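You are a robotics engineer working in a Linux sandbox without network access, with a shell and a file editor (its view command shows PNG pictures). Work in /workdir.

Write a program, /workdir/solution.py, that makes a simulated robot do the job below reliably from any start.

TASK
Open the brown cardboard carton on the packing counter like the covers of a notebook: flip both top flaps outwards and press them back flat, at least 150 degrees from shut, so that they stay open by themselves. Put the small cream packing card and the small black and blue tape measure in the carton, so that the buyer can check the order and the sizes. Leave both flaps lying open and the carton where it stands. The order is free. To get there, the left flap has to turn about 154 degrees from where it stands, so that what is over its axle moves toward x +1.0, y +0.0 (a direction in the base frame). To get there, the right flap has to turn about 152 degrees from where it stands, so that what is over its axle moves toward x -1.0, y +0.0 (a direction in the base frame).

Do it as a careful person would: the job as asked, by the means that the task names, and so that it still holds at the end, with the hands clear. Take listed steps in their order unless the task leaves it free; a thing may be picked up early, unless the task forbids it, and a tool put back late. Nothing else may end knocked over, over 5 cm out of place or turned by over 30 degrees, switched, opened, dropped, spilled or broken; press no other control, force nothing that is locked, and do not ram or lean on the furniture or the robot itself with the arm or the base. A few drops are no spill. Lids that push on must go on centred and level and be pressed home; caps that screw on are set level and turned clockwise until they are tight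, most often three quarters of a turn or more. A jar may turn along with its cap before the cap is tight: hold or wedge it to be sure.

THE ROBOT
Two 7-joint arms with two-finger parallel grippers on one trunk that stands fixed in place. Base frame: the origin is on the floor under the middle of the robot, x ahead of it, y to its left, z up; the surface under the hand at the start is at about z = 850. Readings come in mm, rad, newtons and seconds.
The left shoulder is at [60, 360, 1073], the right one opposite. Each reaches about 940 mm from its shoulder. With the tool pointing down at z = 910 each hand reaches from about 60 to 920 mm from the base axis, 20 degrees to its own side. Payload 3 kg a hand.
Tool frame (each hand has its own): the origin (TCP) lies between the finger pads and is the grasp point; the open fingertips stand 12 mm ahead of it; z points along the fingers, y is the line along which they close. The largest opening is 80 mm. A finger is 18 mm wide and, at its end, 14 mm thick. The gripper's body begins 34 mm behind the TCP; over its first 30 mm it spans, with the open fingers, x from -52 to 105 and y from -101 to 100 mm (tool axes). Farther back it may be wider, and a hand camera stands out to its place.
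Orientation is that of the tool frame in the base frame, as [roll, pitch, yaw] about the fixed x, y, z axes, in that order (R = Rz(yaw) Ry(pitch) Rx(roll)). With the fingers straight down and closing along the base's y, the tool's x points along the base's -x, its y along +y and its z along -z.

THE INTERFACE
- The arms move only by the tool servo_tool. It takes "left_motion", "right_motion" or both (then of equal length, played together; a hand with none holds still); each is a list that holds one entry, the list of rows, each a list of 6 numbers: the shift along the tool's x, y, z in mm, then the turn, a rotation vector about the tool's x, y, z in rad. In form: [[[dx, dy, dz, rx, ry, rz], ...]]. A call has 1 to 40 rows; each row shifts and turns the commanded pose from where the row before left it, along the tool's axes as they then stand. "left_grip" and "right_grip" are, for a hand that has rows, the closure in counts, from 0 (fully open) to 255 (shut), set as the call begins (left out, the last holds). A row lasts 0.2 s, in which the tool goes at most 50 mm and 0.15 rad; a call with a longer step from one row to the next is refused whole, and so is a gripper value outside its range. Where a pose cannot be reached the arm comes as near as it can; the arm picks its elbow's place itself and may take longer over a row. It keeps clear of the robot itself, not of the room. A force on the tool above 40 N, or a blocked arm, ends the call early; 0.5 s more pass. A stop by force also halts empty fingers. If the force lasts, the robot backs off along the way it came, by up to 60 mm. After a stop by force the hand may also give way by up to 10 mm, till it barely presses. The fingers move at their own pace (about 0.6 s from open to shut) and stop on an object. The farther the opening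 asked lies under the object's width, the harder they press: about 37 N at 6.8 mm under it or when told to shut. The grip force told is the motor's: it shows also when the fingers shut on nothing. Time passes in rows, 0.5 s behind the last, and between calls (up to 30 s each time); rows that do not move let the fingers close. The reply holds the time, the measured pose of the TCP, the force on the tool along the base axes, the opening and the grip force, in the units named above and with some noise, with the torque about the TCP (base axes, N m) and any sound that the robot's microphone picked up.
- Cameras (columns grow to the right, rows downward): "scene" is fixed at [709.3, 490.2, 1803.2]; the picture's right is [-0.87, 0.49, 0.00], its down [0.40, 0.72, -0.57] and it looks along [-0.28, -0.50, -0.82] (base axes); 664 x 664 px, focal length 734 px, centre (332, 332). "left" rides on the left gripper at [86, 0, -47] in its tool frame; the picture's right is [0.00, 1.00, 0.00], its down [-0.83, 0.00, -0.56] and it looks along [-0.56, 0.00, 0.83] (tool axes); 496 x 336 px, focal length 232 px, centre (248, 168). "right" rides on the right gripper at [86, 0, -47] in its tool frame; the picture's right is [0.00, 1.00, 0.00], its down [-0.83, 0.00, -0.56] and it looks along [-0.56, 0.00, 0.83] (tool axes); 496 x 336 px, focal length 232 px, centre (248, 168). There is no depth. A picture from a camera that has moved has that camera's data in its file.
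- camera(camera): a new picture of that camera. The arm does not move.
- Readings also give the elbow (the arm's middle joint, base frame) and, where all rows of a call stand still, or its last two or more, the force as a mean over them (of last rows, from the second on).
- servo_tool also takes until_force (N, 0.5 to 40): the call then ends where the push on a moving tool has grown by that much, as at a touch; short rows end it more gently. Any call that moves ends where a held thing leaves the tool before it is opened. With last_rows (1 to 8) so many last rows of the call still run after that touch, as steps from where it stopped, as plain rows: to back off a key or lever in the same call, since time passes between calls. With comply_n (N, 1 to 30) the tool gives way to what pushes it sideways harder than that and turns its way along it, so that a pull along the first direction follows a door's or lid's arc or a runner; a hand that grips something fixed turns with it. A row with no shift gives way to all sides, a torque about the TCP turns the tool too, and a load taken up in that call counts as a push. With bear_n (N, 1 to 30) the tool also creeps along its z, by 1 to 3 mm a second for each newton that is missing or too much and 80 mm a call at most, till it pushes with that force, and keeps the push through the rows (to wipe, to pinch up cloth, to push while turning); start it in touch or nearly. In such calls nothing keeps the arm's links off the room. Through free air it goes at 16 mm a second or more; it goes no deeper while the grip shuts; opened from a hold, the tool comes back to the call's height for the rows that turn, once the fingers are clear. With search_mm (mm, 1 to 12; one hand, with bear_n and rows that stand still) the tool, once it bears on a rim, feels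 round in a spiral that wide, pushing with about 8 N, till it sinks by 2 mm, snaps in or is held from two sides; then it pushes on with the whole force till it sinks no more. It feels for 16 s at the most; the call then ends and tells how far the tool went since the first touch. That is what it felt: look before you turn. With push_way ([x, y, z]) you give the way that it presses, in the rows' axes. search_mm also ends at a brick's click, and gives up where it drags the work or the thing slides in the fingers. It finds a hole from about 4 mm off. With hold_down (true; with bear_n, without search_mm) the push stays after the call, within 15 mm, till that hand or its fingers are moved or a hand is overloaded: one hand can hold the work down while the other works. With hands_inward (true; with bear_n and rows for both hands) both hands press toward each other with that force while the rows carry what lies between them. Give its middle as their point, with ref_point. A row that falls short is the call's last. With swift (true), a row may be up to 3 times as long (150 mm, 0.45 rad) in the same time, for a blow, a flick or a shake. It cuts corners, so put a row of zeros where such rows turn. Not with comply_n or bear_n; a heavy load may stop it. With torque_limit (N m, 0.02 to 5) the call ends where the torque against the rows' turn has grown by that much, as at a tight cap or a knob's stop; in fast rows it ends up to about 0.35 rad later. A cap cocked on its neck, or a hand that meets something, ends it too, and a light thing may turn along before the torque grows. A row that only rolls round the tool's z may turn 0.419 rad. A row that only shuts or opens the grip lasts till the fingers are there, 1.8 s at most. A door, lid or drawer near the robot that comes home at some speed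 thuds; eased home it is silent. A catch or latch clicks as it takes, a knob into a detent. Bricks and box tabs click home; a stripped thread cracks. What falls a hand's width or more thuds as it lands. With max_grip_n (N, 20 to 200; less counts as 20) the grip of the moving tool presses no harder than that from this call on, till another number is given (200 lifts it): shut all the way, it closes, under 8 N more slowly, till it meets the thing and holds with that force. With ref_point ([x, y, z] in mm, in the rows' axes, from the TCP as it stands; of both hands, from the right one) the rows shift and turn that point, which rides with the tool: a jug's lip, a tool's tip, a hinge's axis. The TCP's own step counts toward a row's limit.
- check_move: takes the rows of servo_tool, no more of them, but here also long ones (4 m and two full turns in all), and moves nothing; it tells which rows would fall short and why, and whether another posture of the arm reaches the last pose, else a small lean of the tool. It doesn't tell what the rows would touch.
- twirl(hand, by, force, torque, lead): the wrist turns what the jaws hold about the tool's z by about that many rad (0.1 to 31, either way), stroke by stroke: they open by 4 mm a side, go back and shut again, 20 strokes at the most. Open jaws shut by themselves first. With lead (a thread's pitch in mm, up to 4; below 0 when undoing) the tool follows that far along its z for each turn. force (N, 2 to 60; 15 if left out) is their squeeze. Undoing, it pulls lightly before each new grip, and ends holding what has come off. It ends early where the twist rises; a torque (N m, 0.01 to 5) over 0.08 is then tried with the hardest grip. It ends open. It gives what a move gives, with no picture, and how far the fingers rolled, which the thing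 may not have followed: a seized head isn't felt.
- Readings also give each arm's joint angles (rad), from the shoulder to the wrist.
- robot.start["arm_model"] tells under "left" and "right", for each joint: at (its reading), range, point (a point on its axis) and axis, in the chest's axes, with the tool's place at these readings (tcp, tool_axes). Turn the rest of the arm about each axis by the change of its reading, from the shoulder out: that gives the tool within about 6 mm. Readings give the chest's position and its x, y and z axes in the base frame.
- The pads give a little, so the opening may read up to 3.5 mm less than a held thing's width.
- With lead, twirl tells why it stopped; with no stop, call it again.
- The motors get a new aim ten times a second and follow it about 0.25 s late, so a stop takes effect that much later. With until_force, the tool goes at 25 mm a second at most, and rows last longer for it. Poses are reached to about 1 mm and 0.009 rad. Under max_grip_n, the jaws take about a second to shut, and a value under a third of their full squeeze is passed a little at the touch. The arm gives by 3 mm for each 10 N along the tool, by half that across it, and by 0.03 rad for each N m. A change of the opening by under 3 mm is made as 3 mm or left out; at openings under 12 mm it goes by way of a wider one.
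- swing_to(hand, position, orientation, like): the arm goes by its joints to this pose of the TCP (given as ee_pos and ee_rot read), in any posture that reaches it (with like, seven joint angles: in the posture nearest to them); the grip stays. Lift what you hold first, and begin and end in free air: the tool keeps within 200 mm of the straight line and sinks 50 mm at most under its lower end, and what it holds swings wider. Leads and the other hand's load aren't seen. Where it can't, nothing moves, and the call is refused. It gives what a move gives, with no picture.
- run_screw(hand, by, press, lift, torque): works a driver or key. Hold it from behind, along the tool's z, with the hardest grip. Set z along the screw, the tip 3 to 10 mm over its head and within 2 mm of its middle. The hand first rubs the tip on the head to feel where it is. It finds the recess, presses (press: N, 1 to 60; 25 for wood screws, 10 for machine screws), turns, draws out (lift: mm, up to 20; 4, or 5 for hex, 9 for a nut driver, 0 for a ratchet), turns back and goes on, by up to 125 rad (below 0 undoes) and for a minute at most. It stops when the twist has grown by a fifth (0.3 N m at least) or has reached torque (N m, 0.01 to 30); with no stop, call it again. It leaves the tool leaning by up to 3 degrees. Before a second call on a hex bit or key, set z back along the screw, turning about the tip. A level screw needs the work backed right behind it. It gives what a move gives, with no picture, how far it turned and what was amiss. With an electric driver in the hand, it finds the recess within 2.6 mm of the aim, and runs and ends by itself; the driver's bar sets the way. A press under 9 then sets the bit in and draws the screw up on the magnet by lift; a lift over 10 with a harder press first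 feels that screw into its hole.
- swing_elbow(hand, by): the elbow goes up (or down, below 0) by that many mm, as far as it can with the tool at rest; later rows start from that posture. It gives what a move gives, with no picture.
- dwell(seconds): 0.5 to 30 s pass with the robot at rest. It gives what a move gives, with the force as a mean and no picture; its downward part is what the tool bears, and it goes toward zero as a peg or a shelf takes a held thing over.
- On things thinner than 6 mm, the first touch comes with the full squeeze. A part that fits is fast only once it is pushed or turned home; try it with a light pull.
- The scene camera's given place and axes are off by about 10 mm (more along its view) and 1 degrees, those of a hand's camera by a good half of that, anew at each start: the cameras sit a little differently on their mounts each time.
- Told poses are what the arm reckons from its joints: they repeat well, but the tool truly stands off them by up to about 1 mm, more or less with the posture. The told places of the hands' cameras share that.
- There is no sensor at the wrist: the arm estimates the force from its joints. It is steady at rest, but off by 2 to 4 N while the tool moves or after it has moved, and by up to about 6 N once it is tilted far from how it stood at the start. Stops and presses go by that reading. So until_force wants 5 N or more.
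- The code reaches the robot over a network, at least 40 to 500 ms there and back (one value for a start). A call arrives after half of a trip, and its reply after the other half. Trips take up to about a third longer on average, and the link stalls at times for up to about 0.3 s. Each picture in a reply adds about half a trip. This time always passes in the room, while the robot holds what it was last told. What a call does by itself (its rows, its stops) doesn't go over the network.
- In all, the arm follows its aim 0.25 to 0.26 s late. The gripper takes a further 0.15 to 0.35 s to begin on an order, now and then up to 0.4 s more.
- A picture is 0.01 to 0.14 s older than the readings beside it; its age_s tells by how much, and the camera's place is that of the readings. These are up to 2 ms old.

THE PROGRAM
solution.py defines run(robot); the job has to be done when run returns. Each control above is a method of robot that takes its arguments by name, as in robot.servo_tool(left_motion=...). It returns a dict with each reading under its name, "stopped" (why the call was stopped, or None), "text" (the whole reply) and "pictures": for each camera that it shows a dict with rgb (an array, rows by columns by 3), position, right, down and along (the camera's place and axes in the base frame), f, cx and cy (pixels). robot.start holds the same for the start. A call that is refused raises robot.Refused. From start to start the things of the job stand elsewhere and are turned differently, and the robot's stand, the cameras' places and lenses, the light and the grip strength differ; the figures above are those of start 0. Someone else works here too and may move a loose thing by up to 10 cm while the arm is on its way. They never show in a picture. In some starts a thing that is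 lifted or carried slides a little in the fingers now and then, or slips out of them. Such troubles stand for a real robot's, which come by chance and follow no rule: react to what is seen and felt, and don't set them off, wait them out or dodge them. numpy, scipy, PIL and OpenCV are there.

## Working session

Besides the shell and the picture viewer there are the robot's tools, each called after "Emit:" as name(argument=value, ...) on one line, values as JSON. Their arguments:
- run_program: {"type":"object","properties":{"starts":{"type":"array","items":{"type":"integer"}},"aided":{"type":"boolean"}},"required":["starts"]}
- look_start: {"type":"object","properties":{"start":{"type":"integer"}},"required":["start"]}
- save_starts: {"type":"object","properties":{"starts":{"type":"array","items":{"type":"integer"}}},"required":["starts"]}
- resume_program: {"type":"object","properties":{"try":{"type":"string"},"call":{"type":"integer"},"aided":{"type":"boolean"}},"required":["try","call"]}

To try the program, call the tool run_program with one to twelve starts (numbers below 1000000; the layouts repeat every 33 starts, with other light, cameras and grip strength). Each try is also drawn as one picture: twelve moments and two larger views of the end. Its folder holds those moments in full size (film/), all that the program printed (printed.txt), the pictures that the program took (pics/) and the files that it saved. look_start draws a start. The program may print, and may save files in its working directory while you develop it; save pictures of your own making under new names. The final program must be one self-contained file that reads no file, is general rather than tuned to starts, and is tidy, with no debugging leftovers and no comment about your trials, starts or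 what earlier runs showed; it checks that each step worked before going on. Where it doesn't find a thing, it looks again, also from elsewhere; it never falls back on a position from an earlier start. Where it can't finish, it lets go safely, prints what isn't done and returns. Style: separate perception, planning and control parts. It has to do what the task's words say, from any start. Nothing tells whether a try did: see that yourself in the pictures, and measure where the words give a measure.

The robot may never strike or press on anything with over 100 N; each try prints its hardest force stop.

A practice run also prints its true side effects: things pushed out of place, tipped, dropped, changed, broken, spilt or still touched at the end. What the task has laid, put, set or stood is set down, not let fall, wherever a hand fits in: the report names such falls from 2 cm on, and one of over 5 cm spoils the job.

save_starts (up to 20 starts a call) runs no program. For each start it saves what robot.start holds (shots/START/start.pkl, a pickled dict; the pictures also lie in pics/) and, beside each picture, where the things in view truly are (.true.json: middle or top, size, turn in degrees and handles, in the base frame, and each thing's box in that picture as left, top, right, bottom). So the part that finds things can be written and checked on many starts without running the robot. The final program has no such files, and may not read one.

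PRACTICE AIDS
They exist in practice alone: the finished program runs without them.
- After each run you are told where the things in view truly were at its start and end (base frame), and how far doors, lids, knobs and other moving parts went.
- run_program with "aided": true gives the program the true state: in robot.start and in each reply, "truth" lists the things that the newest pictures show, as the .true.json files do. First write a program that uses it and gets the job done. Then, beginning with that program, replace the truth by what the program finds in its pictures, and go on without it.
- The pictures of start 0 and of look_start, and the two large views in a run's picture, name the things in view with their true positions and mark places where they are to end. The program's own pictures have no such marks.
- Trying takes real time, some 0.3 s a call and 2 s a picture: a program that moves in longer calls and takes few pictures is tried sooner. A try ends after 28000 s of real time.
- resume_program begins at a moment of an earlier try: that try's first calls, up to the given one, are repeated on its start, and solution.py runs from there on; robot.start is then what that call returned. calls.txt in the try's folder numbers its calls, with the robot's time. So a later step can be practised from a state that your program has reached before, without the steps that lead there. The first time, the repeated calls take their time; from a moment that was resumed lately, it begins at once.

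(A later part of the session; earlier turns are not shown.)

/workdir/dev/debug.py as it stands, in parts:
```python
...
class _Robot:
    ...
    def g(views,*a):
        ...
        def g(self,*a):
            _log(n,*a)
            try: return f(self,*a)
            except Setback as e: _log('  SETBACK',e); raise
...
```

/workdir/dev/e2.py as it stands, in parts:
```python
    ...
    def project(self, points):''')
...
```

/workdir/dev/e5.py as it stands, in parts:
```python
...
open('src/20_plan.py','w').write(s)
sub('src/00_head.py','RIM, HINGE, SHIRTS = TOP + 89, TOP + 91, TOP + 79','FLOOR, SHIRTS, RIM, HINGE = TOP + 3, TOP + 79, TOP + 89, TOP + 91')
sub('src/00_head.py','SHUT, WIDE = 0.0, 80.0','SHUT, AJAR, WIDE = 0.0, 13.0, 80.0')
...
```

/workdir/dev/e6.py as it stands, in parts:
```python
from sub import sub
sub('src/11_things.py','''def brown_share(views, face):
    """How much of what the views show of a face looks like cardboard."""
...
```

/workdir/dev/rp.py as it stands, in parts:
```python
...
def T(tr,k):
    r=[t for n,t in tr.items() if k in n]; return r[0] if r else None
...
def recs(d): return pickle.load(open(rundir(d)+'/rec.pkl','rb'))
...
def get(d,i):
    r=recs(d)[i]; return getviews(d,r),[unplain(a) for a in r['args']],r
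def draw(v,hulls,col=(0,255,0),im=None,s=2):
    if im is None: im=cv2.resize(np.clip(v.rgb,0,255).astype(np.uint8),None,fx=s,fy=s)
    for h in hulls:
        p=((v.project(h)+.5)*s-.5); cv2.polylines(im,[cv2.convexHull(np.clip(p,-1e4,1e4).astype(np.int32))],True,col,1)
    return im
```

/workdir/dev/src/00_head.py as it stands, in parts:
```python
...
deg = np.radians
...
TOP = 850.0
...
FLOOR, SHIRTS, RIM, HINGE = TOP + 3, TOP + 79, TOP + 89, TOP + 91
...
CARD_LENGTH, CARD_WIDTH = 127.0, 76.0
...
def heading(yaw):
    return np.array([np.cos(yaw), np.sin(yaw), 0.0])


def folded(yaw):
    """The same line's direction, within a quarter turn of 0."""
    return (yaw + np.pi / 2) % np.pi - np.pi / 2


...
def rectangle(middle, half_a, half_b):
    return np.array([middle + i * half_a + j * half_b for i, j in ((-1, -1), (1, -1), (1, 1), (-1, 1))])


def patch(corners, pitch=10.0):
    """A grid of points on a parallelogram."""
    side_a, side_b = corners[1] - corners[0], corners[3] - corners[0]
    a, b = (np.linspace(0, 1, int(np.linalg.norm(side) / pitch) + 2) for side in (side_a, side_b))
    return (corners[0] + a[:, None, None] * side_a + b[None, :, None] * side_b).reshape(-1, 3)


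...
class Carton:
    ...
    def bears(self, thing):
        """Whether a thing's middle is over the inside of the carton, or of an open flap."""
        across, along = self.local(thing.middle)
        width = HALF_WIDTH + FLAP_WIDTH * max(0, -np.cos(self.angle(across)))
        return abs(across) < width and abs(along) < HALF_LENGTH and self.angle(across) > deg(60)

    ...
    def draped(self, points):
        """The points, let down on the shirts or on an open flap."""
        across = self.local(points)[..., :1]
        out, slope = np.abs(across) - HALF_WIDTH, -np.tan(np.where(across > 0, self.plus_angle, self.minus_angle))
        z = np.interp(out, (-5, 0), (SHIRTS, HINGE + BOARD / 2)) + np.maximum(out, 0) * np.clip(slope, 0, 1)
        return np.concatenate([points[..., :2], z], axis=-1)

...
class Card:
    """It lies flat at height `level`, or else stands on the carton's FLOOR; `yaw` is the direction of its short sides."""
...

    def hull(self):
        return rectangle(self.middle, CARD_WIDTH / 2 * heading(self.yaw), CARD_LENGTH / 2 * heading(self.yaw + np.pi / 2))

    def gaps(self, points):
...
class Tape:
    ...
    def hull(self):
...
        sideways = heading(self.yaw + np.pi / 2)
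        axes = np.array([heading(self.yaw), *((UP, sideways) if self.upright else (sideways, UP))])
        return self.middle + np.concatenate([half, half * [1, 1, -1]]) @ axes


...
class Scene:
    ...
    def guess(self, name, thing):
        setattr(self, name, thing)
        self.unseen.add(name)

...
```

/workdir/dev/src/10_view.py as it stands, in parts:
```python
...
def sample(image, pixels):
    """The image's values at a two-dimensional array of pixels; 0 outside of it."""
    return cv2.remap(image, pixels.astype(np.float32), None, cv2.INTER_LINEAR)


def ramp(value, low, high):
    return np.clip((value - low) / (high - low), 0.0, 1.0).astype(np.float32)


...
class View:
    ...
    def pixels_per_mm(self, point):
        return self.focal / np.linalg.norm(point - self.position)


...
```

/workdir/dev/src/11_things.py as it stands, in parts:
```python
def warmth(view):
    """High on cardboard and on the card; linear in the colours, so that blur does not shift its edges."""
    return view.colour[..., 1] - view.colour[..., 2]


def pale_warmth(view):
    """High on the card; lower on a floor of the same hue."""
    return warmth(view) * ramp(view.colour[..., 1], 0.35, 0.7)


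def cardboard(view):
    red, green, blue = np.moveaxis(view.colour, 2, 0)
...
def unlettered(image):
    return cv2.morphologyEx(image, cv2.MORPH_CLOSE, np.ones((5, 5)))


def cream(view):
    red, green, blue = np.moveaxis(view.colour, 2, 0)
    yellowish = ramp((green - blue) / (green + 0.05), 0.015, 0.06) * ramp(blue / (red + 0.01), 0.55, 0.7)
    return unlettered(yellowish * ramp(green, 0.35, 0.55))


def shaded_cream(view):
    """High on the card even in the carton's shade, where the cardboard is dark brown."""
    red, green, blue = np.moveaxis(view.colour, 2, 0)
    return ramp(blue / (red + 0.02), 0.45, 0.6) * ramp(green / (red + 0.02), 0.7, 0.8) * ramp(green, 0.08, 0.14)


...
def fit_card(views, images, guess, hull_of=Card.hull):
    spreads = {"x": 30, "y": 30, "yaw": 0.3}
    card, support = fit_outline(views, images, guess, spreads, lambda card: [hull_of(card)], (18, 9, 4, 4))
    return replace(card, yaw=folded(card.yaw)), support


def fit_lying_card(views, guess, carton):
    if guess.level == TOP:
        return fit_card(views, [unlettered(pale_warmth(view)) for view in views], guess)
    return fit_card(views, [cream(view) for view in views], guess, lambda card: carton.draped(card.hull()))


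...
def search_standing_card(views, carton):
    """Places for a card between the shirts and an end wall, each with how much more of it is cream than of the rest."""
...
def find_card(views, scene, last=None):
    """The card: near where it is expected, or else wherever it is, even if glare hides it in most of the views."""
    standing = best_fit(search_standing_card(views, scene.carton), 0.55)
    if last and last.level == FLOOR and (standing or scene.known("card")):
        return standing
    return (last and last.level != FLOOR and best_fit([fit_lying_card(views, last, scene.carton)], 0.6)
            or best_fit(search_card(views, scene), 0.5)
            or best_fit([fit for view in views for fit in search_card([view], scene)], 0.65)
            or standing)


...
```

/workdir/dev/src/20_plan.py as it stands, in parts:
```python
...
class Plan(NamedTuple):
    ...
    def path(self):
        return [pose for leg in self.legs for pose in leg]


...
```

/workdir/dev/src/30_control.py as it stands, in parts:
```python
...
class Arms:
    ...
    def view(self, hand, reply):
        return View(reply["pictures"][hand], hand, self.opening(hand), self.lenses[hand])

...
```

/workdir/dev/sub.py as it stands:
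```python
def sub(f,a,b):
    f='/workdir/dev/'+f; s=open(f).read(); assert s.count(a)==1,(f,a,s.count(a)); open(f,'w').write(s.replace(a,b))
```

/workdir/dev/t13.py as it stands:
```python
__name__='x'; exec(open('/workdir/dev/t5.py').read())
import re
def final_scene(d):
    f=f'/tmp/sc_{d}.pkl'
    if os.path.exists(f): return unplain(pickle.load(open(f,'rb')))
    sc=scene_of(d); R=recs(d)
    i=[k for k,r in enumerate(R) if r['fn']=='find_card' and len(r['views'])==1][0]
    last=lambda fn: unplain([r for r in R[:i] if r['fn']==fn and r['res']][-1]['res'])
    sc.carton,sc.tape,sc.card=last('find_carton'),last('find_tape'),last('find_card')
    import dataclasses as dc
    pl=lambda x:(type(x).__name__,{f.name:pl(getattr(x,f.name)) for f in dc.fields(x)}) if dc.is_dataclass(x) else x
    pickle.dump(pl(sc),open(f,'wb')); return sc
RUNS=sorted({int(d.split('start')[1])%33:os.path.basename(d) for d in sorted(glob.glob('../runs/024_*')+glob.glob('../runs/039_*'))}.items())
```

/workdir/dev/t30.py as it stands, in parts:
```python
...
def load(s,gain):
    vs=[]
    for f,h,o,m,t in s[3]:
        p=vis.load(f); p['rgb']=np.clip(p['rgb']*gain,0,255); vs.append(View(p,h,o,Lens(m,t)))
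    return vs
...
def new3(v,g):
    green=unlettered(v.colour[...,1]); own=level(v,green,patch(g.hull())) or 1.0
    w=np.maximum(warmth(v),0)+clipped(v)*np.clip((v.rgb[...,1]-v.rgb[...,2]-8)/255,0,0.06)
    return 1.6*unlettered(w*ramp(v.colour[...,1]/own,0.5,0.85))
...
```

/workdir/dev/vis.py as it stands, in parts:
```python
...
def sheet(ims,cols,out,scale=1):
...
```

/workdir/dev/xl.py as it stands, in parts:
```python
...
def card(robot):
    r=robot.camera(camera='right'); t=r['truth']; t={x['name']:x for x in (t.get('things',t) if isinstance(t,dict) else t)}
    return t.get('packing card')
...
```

View /tmp/a.png

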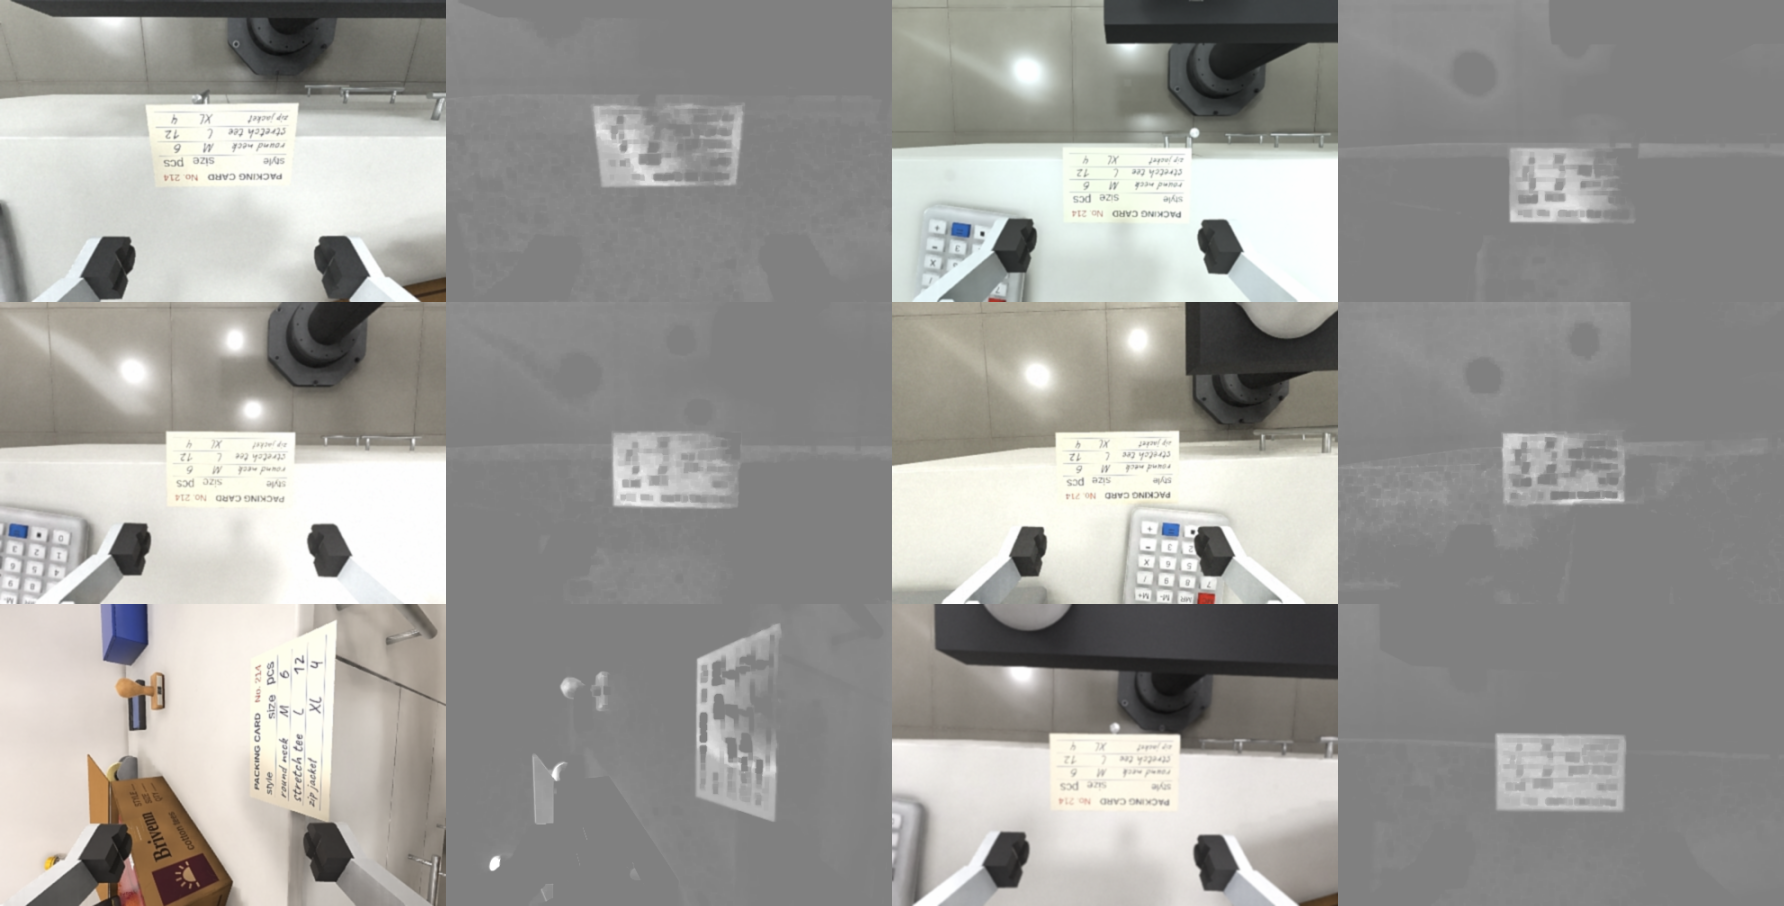

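```bash
cd /workdir/dev; cat > t32.py <<'E'
__name__='x'; exec(open('/workdir/dev/t30.py').read())
def lettering(view,card):
    size=int(20*view.pixels_per_mm(card.middle))|1; box=cv2.getStructuringElement(cv2.MORPH_ELLIPSE,(size,size))
    green=view.colour[...,1]; paper=cv2.morphologyEx(green,cv2.MORPH_CLOSE,np.ones((size//3+1,)*2))
    return cv2.morphologyEx(ramp(paper-green,0.06,0.18)*ramp(paper,0.8,0.95),cv2.MORPH_CLOSE,box)
def inset(c): return rectangle(c.middle,(38-A)*heading(c.yaw),(63.5-B)*heading(c.yaw+np.pi/2))
gain=float(sys.argv[1]); ims=[]
for A,B in ((5,8),):
    pos,neg,err=[],[],[]
    for s in S:
        if len(s[3])>1 and s[2]=='pos': continue
        vs=load(s,gain); g=Card(**s[4])
        if s[2]=='pos' and fit_card(vs,[new3(v,g) for v in vs],g)[1]>0.8: continue
        im=[lettering(v,g) for v in vs]; c,sup=fit_card(vs,im,g,inset); e=(c.middle-s[5]['centre'])[:2]
        if s[2]=='pos':
            pos.append(sup); err.append([*e,np.degrees(folded(c.yaw-deg(s[5]['yaw']+90)))])
            if len(pos)%8==1: ims+=[draw(vs[0],[inset(c)],s=1),(im[0]*255).astype(np.uint8)]
        elif np.hypot(*e)>5: neg.append(sup)
    pos,neg,err=map(np.array,(pos,neg,err))
    with np.printoptions(precision=2): print(gain,len(pos),np.percentile(pos,[0,10,50]),'err',np.percentile(err,[0,10,50,90,100],axis=0).T,'neg',np.sort(neg)[-4:],flush=True)
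vis.sheet(ims[:12],4,f'/tmp/a{sys.argv[1]}.png',0.9)
E
(python3 t32.py 1.08 > /tmp/o0 2>&1 & python3 t32.py 1.15 > /tmp/o1 2>&1; wait); cat /tmp/o0 /tmp/o1
```

```text
1.08 44 [0.4  0.59 0.68] err [[-5.9  -5.29 -0.18  1.43  1.72]
 [-2.4  -1.    0.    1.06  9.64]
 [-3.07 -1.19 -0.2   0.4   1.57]] neg [0.42 0.44 0.44 0.47]
1.15 112 [0.35 0.48 0.7 ] err [[-5.54 -1.94 -0.1   1.69  4.44]
 [-3.4  -1.42  0.01  1.32  9.22]
 [-6.81 -1.89 -0.17  0.82  1.99]] neg [0.42 0.42 0.44 0.44]
```

View /tmp/a1.08.png

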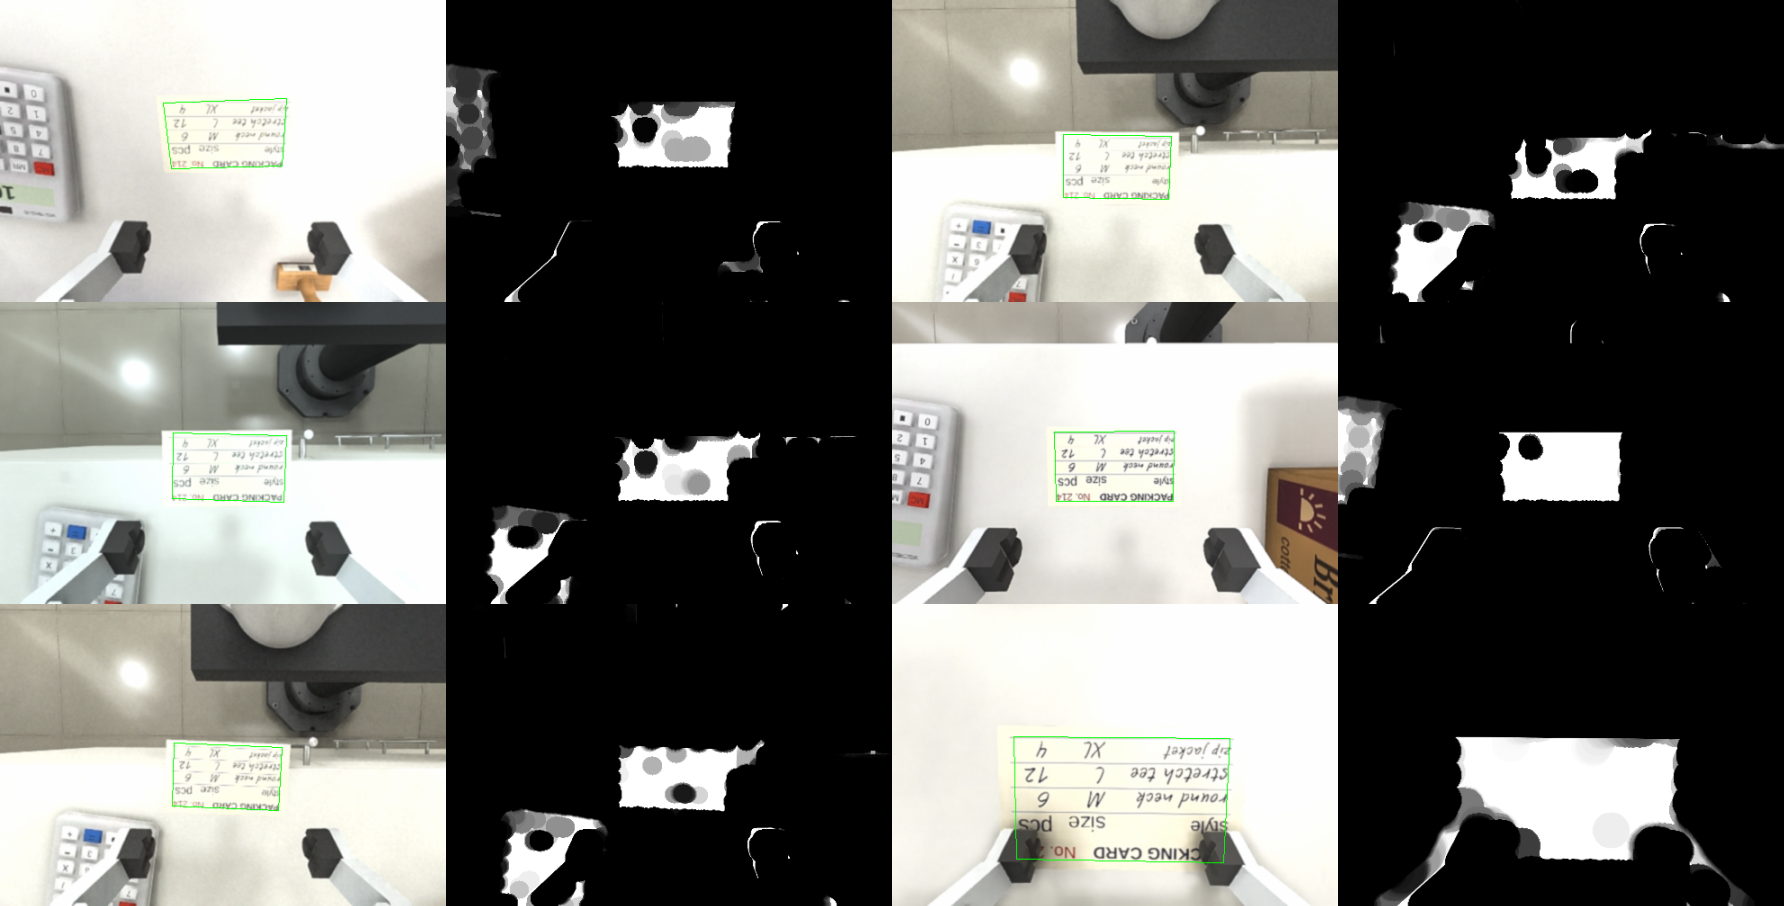

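```bash
cd /workdir/dev; cat > e1.py <<'E'
from sub import sub
sub('src/11_things.py','''def pale_warmth(view):
    """High on the card; lower on a floor of the same hue."""
    return warmth(view) * ramp(view.colour[..., 1], 0.35, 0.7)


''','')
sub('src/11_things.py','''def shaded_cream(view):''','''def card_tone(view, card):
    """High on a card that lies about here; low on the white counter, and on the darker floor of its own hue."""
    green = view.colour[..., 1]
    paper = np.clip(np.percentile(sample(green, view.project(patch(card.hull())[None])), 75), 0.6, 1.2)
    return 1.6 * unlettered(warmth(view) * ramp(green / paper, 0.5, 0.85))


def lettering(view, card):
    """High all over the written part of a card that lies about here; it shows even where glare takes the colour."""
    green, size = view.colour[..., 1], int(20 * view.pixels_per_mm(card.middle)) | 1
    paper = cv2.morphologyEx(green, cv2.MORPH_CLOSE, np.ones((size // 3 + 1,) * 2))
    ink = ramp(paper - green, 0.06, 0.18) * ramp(paper, 0.8, 0.95)
    return cv2.morphologyEx(ink, cv2.MORPH_CLOSE, cv2.getStructuringElement(cv2.MORPH_ELLIPSE, (size, size)))


def shaded_cream(view):''')
sub('src/11_things.py','''    if guess.level == TOP:
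        return fit_card(views, [unlettered(pale_warmth(view)) for view in views], guess)
    return fit_card(views, [cream(view) for view in views], guess, lambda card: carton.draped(card.hull()))
''','''    if guess.level == SHIRTS:
        return fit_card(views, [cream(view) for view in views], guess, lambda card: carton.draped(card.hull()))
    fits = [fit_card(views, [card_tone(view, guess) for view in views], guess)]
    if fits[0][1] < 0.6:
        fits.append(fit_card(views, [lettering(view, guess) for view in views], guess, partial(Card.hull, margin=6.5)))
    return max(fits, key=lambda fit: fit[1])
''')
sub('src/00_head.py','''    def hull(self):
        return rectangle(self.middle, CARD_WIDTH / 2 * heading(self.yaw), CARD_LENGTH / 2 * heading(self.yaw + np.pi / 2))
''','''    def hull(self, margin=0.0):
        return rectangle(self.middle, (CARD_WIDTH / 2 - margin) * heading(self.yaw),
                         (CARD_LENGTH / 2 - margin) * heading(self.yaw + np.pi / 2))
''')
sub('src/11_things.py','''    return ramp(blue / (red + 0.02), 0.45, 0.6) * ramp(green / (red + 0.02), 0.7, 0.8) * ramp(green, 0.08, 0.14)
''','''    pale = ramp(blue / (red + 0.02), 0.45, 0.6) * ramp(green / (red + 0.02), 0.7, 0.8)
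    return pale * ramp(blue / (red + 0.02), 0.97, 0.9) * ramp(green, 0.08, 0.14)
''')
sub('src/11_things.py','search_standing_card(views, scene.carton), 0.55)','search_standing_card(views, scene.carton), 0.65)')
E
python3 e1.py; cat > t33.py <<'E'
__name__='x'; exec(open('/workdir/dev/t30.py').read())
gain=float(sys.argv[1]); pos=[];err=[]
for s in S:
    if len(s[3])>1 and s[2]=='pos': continue
    vs=load(s,gain); g=Card(**s[4]); c,sup=fit_lying_card(vs,g,None); e=(c.middle-s[5]['centre'])[:2]
    if s[2]=='pos':
        pos.append(sup)
        if sup>.6: err.append(e)
    elif np.hypot(*e)>5 and sup>.45: print('  neg',s[0],s[1],len(vs),'%.2f'%sup,g.middle,c.middle,s[5]['centre'])
with np.printoptions(precision=2): print(gain,(np.array(pos)<=.6).sum(),np.percentile(pos,[0,2,10]),np.percentile(err,[0,2,50,98,100],axis=0).T)
E
(python3 t33.py 1 > /tmp/o0 2>&1 & python3 t33.py 1.1 > /tmp/o1 2>&1; wait); cat /tmp/o0; tail -1 /tmp/o1
cat > t34.py <<'E'
exec(open('/workdir/dev/t13.py').read())
for d in sorted(os.path.basename(d) for p in sys.argv[1:] for d in glob.glob(f'../runs/{p}_*')):
    worst=0; out=''
    for i,r in enumerate(recs(d)):
        if r['fn']=='find_card':
            vs,a,r=get(d,i); sc=a[0]; k=T(r['truth'],'packing card'); s=max(x[1] for x in search_standing_card(vs,sc.carton))
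            if 880<k['centre'][2]<900 and sc.carton.bears(Card(*k['centre'][:2],0,0)): out+=f' gap{len(vs)} {s:.2f}'
            else: worst=max(worst,s)
    print(d,'false %.2f'%worst,out)
E
python3 t34.py 045 046
```

```text
  neg 039_start12 38 1 0.50 [589.9 827.1 850.5] [588.2 829.4 850.5] [749.0, -12.0, 948.0]
  neg 039_start12 41 2 0.53 [589.9 827.1 850.5] [589.  825.5 850.5] [749.0, -12.0, 948.0]
  neg 039_start12 47 2 0.55 [589.9 827.1 850.5] [589.  825.6 850.5] [749.0, -12.0, 948.0]
  neg 039_start12 53 2 0.53 [589.9 827.1 850.5] [587.7 826.5 850.5] [749.0, -12.0, 948.0]
  neg 039_start12 59 2 0.53 [589.9 827.1 850.5] [587.  825.1 850.5] [749.0, -12.0, 948.0]
  neg 039_start12 62 2 0.55 [589.9 827.1 850.5] [587.4 824.7 850.5] [749.0, -12.0, 948.0]
  neg 039_start12 65 2 0.53 [589.9 827.1 850.5] [586.9 825.3 850.5] [749.0, -12.0, 948.0]
  neg 039_start12 68 2 0.53 [589.9 827.1 850.5] [587.1 825.3 850.5] [749.0, -12.0, 948.0]
  neg 043_start12 69 1 0.49 [590.4 825.6 850.5] [588.2 829.3 850.5] [600.0, -3.0, 920.0]
  neg 043_start12 72 2 0.53 [590.4 825.6 850.5] [589.1 823.1 850.5] [600.0, -3.0, 920.0]
  neg 043_start12 78 2 0.53 [590.4 825.6 850.5] [588.5 825.  850.5] [600.0, -3.0, 920.0]
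  neg 043_start12 79 1 0.51 [590.7 824.5 850.5] [588.1 829.2 850.5] [600.0, -3.0, 920.0]
  neg 043_start16 58 2 0.46 [883.5 -17.9 850.5] [881.4  -3.5 850.5] [659.0, -15.0, 927.0]
  neg 043_start16 61 2 0.47 [883.5 -17.9 850.5] [881.9  -3.8 850.5] [659.0, -15.0, 927.0]
  neg 043_start25 69 1 0.47 [640.8 875.4 850.5] [639.3 877.7 850.5] [707.0, 76.0, 939.0]
  neg 043_start25 72 2 0.58 [640.8 875.4 850.5] [639.2 877.  850.5] [707.0, 76.0, 939.0]
  neg 043_start25 73 1 0.49 [641.1 874.3 850.5] [639.7 877.6 850.5] [707.0, 76.0, 939.0]
  neg 043_start25 78 2 0.47 [549.1 874.3 850.5] [550.3 837.  850.5] [707.0, 76.0, 939.0]
1.0 0 [0.61 0.83 1.  ] [[-1.76 -1.23  0.23  1.83  2.68]
 [-2.64 -1.36  0.03  0.96  1.95]]
 [-4.62 -2.3   0.03  2.11  8.12]]
045_start12 false 0.03  gap2 0.93
045_start26 false 0.25  gap2 0.07
045_start27 false 0.09  gap2 0.09
045_start28 false 0.18  gap2 0.87
046_start10 false 0.03 
046_start13 false 0.47 
046_start22 false 0.06  gap1 0.74 gap2 0.45
046_start24 false 0.06  gap1 0.93 gap2 0.34
046_start27 false 0.08  gap1 0.90 gap2 0.30
046_start7 false 0.14  gap1 0.95 gap2 0.47
```

```bash
cd /workdir; ls; ls dev dev/src; wc -l dev/src/*.py; cat dev/mk.sh; cat dev/src/00_head.py
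```

```text
dev
pics
runs
shots
solution.py
start0
dev:
a.png
b.png
debug.py
e1.py
e10.py
e11.py
e2.py
e3.py
e4.py
e5.py
e6.py
e7.py
e8.py
e9.py
k1.py
kin.py
lib.py
ls.py
m0.png
m12.png
m24.png
m36.png
mk.sh
mx.sh
old
rp.py
src
sub.py
summ.py
t1.py
t10.py
t11.py
t12.py
t13.py
t14.py
t15.py
t2.py
t20.py
t21.py
t22.py
t23.py
t24.py
t25.py
t26.py
t27.py
t28.py
t29.py
t3.py
t30.py
t31.py
t32.py
t33.py
t34.py
t4.py
t5.py
t6.py
t7.py
t8.py
t9.py
toy
vis.py
x0.py
x1.py
xl.py

dev/src:
00_head.py
10_view.py
11_things.py
12_room.py
20_plan.py
30_control.py
40_job.py
  316 dev/src/00_head.py
  156 dev/src/10_view.py
  334 dev/src/11_things.py
   96 dev/src/12_room.py
  459 dev/src/20_plan.py
  108 dev/src/30_control.py
  338 dev/src/40_job.py
 1807 total
cd /workdir; cat dev/src/*.py > solution.py; [ "$1" = clean ] || cat dev/debug.py >> solution.py; python3 -c "import ast;ast.parse(open('solution.py').read())"; wc -l solution.py
"""Open the carton and put the tape measure and the packing card in it.

The order of work is: the flap away from the tape measure, the tape measure, the other flap (which
might have covered it), the card. A flap is hooked with the shut fingers and swung over. The card is
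slid part way over the counter's edge, scooped up by its faces and let down on the lower finger.

Units are mm, rad and N, in the robot's base frame unless said otherwise.
"""
import copy
import itertools
from collections import Counter
from contextlib import contextmanager
from dataclasses import dataclass, replace
from functools import cache, partial
from typing import NamedTuple

import cv2
import numpy as np
from scipy import ndimage
from scipy.optimize import least_squares
from scipy.spatial import cKDTree
from scipy.spatial.transform import Rotation

deg = np.radians
AHEAD, LEFT, UP = np.eye(3)
CIRCLE = np.array([(np.cos(angle), np.sin(angle), 0.0) for angle in np.arange(16) * np.pi / 8])
HANDS = ("left", "right")
OTHER = {"left": "right", "right": "left"}

# The counter and the things of the job.
TOP = 850.0
HANDLE_DEPTH, HANDLE_TOP = 40.0, TOP - 48   # the cupboard handles below the counter's edge
HALF_WIDTH, HALF_LENGTH = 118.5, 185.0      # the carton, across and along its hinges
FLOOR, SHIRTS, RIM, HINGE = TOP + 3, TOP + 79, TOP + 89, TOP + 91
SHIRTS_HALF_WIDTH, SHIRTS_HALF_LENGTH = 108.0, 138.0
FLAP_WIDTH, FLAP_HALF_LENGTH, BOARD = 114.0, 183.0, 3.0
FLAP_FLAT = deg(166)                        # where a flap is left
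FLAP_OPEN = deg(157)                        # the 150 degrees asked for, and a margin for measuring
CARD_LENGTH, CARD_WIDTH = 127.0, 76.0
TAPE_LENGTH, TAPE_THICKNESS, TAPE_HEIGHT = 72.0, 32.0, 67.0
BOTTLE_RADIUS, BOTTLE_SHOULDER = 32.0, TOP + 155
CAP_RADIUS, CAP_FOOT, CAP_TOP = 16.0, TOP + 197, TOP + 216

# The hand, in its tool frame.
SHUT, AJAR, WIDE = 0.0, 13.0, 80.0
TIP, FINGER_HALF_WIDTH = 12.0, 9.0
CAMERA_PLACE = np.array([86.0, 0.0, -47.0])
CAMERA_PITCH = deg(34.3)
CAMERA_AXES = np.array([[0.0, -np.cos(CAMERA_PITCH), -np.sin(CAMERA_PITCH)],
                        [1.0, 0.0, 0.0],
                        [0.0, -np.sin(CAMERA_PITCH), np.cos(CAMERA_PITCH)]])
PADS = (np.array([9.0, 0.0, -2.6]) - CAMERA_PLACE) @ CAMERA_AXES    # their middle as the camera sees it, in its axes


class Setback(Exception):
    """A step did not work out; the job takes stock and goes on from what it then sees."""


class Lost(Setback):
    """The fingers hold nothing."""


# ======================================================================================
# Geometry
# ======================================================================================

def unit(vector):
    return vector / np.linalg.norm(vector, axis=-1, keepdims=True)


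def heading(yaw):
    return np.array([np.cos(yaw), np.sin(yaw), 0.0])


def folded(yaw):
    """The same line's direction, within a quarter turn of 0."""
    return (yaw + np.pi / 2) % np.pi - np.pi / 2


def yaw_between(a, b):
    """The turn about the upright from one direction to another, seen from above."""
    return np.arctan2(np.cross(a, b)[2], a[:2] @ b[:2])


def turn(rotation_vector):
    return Rotation.from_rotvec(rotation_vector).as_matrix()


def frame(z, x):
    """The axes whose z is given and whose x is as near to the given one as it can be."""
    z = unit(z)
    x = unit(x - z * (x @ z))
    return np.column_stack([x, np.cross(z, x), z])


def at_height(point, z):
    return np.array([point[0], point[1], z])


def rectangle(middle, half_a, half_b):
    return np.array([middle + i * half_a + j * half_b for i, j in ((-1, -1), (1, -1), (1, 1), (-1, 1))])


def patch(corners, pitch=10.0):
    """A grid of points on a parallelogram."""
    side_a, side_b = corners[1] - corners[0], corners[3] - corners[0]
    a, b = (np.linspace(0, 1, int(np.linalg.norm(side) / pitch) + 2) for side in (side_a, side_b))
    return (corners[0] + a[:, None, None] * side_a + b[None, :, None] * side_b).reshape(-1, 3)


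class Pose(NamedTuple):
    position: np.ndarray
    axes: np.ndarray

    def shifted(self, shift):
        return Pose(self.position + shift, self.axes)

    def carried(self, thing, goal):
        """This pose, moved along with a thing that goes to its goal."""
        rotation = turn((goal.yaw - thing.yaw) * UP)
        return Pose(goal.middle + rotation @ (self.position - thing.middle), rotation @ self.axes)

    def local(self, points):
        return (points - self.position) @ self.axes

    def placed(self, points):
        return self.position + points @ self.axes.T

    def turn_to(self, other):
        """The rotation vector, in this pose's axes, that leads to the other's axes."""
        return Rotation.from_matrix(self.axes.T @ other.axes).as_rotvec()

    def distance(self, other):
        """A measure in mm of both shift and turn."""
        return np.linalg.norm(other.position - self.position) + 100 * np.linalg.norm(self.turn_to(other))


def in_steps(path, step, angle):
    """The poses that divide a path into steps no longer than these, without its first."""
    poses = []
    for a, b in zip(path, path[1:]):
        shift, twist = b.position - a.position, a.turn_to(b)
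        count = int(max(np.linalg.norm(shift) / step, np.linalg.norm(twist) / angle)) + 1
        poses += [Pose(a.position + shift * part, a.axes @ turn(twist * part))
                  for part in np.arange(1, count + 1) / count]
    return poses


@dataclass(frozen=True)
class Carton:
    """Flap `side` (+1 or -1) has its hinge at side * HALF_WIDTH along `across`."""
    x: float
    y: float
    yaw: float
    plus_angle: float
    minus_angle: float

    @property
    def middle(self):
        return self.point(0, 0, TOP)

    @property
    def across(self):
        return heading(self.yaw)

    @property
    def along(self):
        return heading(self.yaw + np.pi / 2)

    def point(self, across, along, z):
        return np.array([self.x, self.y, z]) + across * self.across + along * self.along

    def local(self, points):
        """Coordinates across and along, from the middle."""
        return (points - self.middle) @ np.column_stack([self.across, self.along])

    def angle(self, side):
        return self.plus_angle if side > 0 else self.minus_angle

    def with_angle(self, side, angle):
        return replace(self, **{"plus_angle" if side > 0 else "minus_angle": angle})

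    def flap(self, side):
        half = FLAP_WIDTH / 2 * (UP * np.sin(self.angle(side)) - side * self.across * np.cos(self.angle(side)))
        return rectangle(self.point(side * HALF_WIDTH, 0, HINGE) + half, half, FLAP_HALF_LENGTH * self.along)

    def bears(self, thing):
        """Whether a thing's middle is over the inside of the carton, or of an open flap."""
        across, along = self.local(thing.middle)
        width = HALF_WIDTH + FLAP_WIDTH * max(0, -np.cos(self.angle(across)))
        return abs(across) < width and abs(along) < HALF_LENGTH and self.angle(across) > deg(60)

    def holds(self, thing):
        """Whether a thing lies within the walls, with no part of it on a flap."""
        return self.bears(thing) and np.abs(self.local(thing.hull())[:, 0]).max() < HALF_WIDTH + 2

    def sweep_gap(self, point):
        """How far a point is, seen from above, from the carton with its flaps open; below 0 within them."""
        beyond = np.abs(self.local(point)) - [HALF_WIDTH - FLAP_WIDTH * np.cos(FLAP_FLAT), FLAP_HALF_LENGTH]
        return np.linalg.norm(np.maximum(beyond, 0)) + min(beyond.max(), 0)

    def draped(self, points):
        """The points, let down on the shirts or on an open flap."""
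        across = self.local(points)[..., :1]
        out, slope = np.abs(across) - HALF_WIDTH, -np.tan(np.where(across > 0, self.plus_angle, self.minus_angle))
        z = np.interp(out, (-5, 0), (SHIRTS, HINGE + BOARD / 2)) + np.maximum(out, 0) * np.clip(slope, 0, 1)
        return np.concatenate([points[..., :2], z], axis=-1)

    def outline(self, z):
        return rectangle(self.point(0, 0, z), HALF_WIDTH * self.across, HALF_LENGTH * self.along)

    def hulls(self):
        return [np.concatenate([self.outline(TOP), self.outline(HINGE)]), self.flap(1), self.flap(-1)]

    def may_hide(self, point, eye):
        """False if both lie beyond the same end or side of the carton."""
        extent, both = self.local(np.concatenate(self.hulls())), self.local(np.array([point, eye]))
        return not np.any((both > extent.max(0)).all(0) | (both < extent.min(0)).all(0))

    def points(self):
        foot, rim = self.outline(TOP), self.outline(RIM)
        faces = [np.array([foot[i - 1], foot[i], rim[i], rim[i - 1]]) for i in range(4)]
        faces += [self.flap(side) + BOARD / 2 * UP for side in (-1, 1)]
        return np.concatenate([patch(face, 12.0) for face in faces])


@dataclass(frozen=True)
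class Card:
    """It lies flat at height `level`, or else stands on the carton's FLOOR; `yaw` is the direction of its short sides."""
    x: float
    y: float
    yaw: float
    level: float

    @property
    def middle(self):
        return np.array([self.x, self.y, self.level + 0.5])

    def hull(self, margin=0.0):
        return rectangle(self.middle, (CARD_WIDTH / 2 - margin) * heading(self.yaw),
                         (CARD_LENGTH / 2 - margin) * heading(self.yaw + np.pi / 2))

    def gaps(self, points):
        """How far the points are from the card's outline, seen from above; below 0 within it."""
        local = (points - self.middle) @ np.column_stack([heading(self.yaw), heading(self.yaw + np.pi / 2)])
        return np.max(np.abs(local) - np.array([CARD_WIDTH, CARD_LENGTH]) / 2, axis=1)


@dataclass(frozen=True)
class Tape:
    """The D-shaped case stands on its flat base or lies on a side; `yaw` is the direction of its length."""
    x: float
    y: float
    yaw: float
    level: float
    upright: bool

    @property
    def middle(self):
        return np.array([self.x, self.y, self.level + (TAPE_HEIGHT if self.upright else TAPE_THICKNESS) / 2])

    def hull(self):
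        case = np.concatenate([CIRCLE[:9], [(-1, -1, 0), (1, -1, 0)]]) * [TAPE_LENGTH / 2 - 1, TAPE_HEIGHT / 2, 0]
        half = np.concatenate([case + (TAPE_THICKNESS / 2 - 1) * UP, 24 * CIRCLE[::2] + (TAPE_THICKNESS / 2 + 1.5) * UP])
        sideways = heading(self.yaw + np.pi / 2)
        axes = np.array([heading(self.yaw), *((UP, sideways) if self.upright else (sideways, UP))])
        return self.middle + np.concatenate([half, half * [1, 1, -1]]) @ axes


@dataclass(frozen=True)
class Bottle:
    """The water bottle, which may stand in the way of a flap. It is seen and held by its cap."""
    x: float
    y: float

    @property
    def middle(self):
        return np.array([self.x, self.y, (CAP_FOOT + CAP_TOP) / 2])

    def rings(self, heights):
        radii = np.interp(heights, (BOTTLE_SHOULDER, CAP_FOOT), (BOTTLE_RADIUS, CAP_RADIUS))
        return np.concatenate([at_height(self.middle, z) + radius * CIRCLE for z, radius in zip(heights, radii)])

    def hull(self):
        return self.rings((CAP_FOOT, CAP_TOP))

    def points(self):
        return self.rings(np.linspace(TOP, CAP_TOP, 12))


@dataclass
class Scene:
    """What is known of the room."""
    edge: float
    wall: float
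    carton: Carton
    shoulders: dict
    unseen: set                     # the things whose place is None or a guess, till they are seen again
    clutter: np.ndarray = None      # points in the other things that stand on the counter
    marks: np.ndarray = None        # points where the counter is not bare
    card: Card = None
    tape: Tape = None
    bottle: Bottle = None
    bottle_goal: Bottle = None      # where it has to go, if it stands in the way

    def known(self, name):
        return None if name in self.unseen else getattr(self, name)

    def guess(self, name, thing):
        setattr(self, name, thing)
        self.unseen.add(name)

    def packed(self, name):
        return name not in self.unseen and self.carton.holds(getattr(self, name))
```

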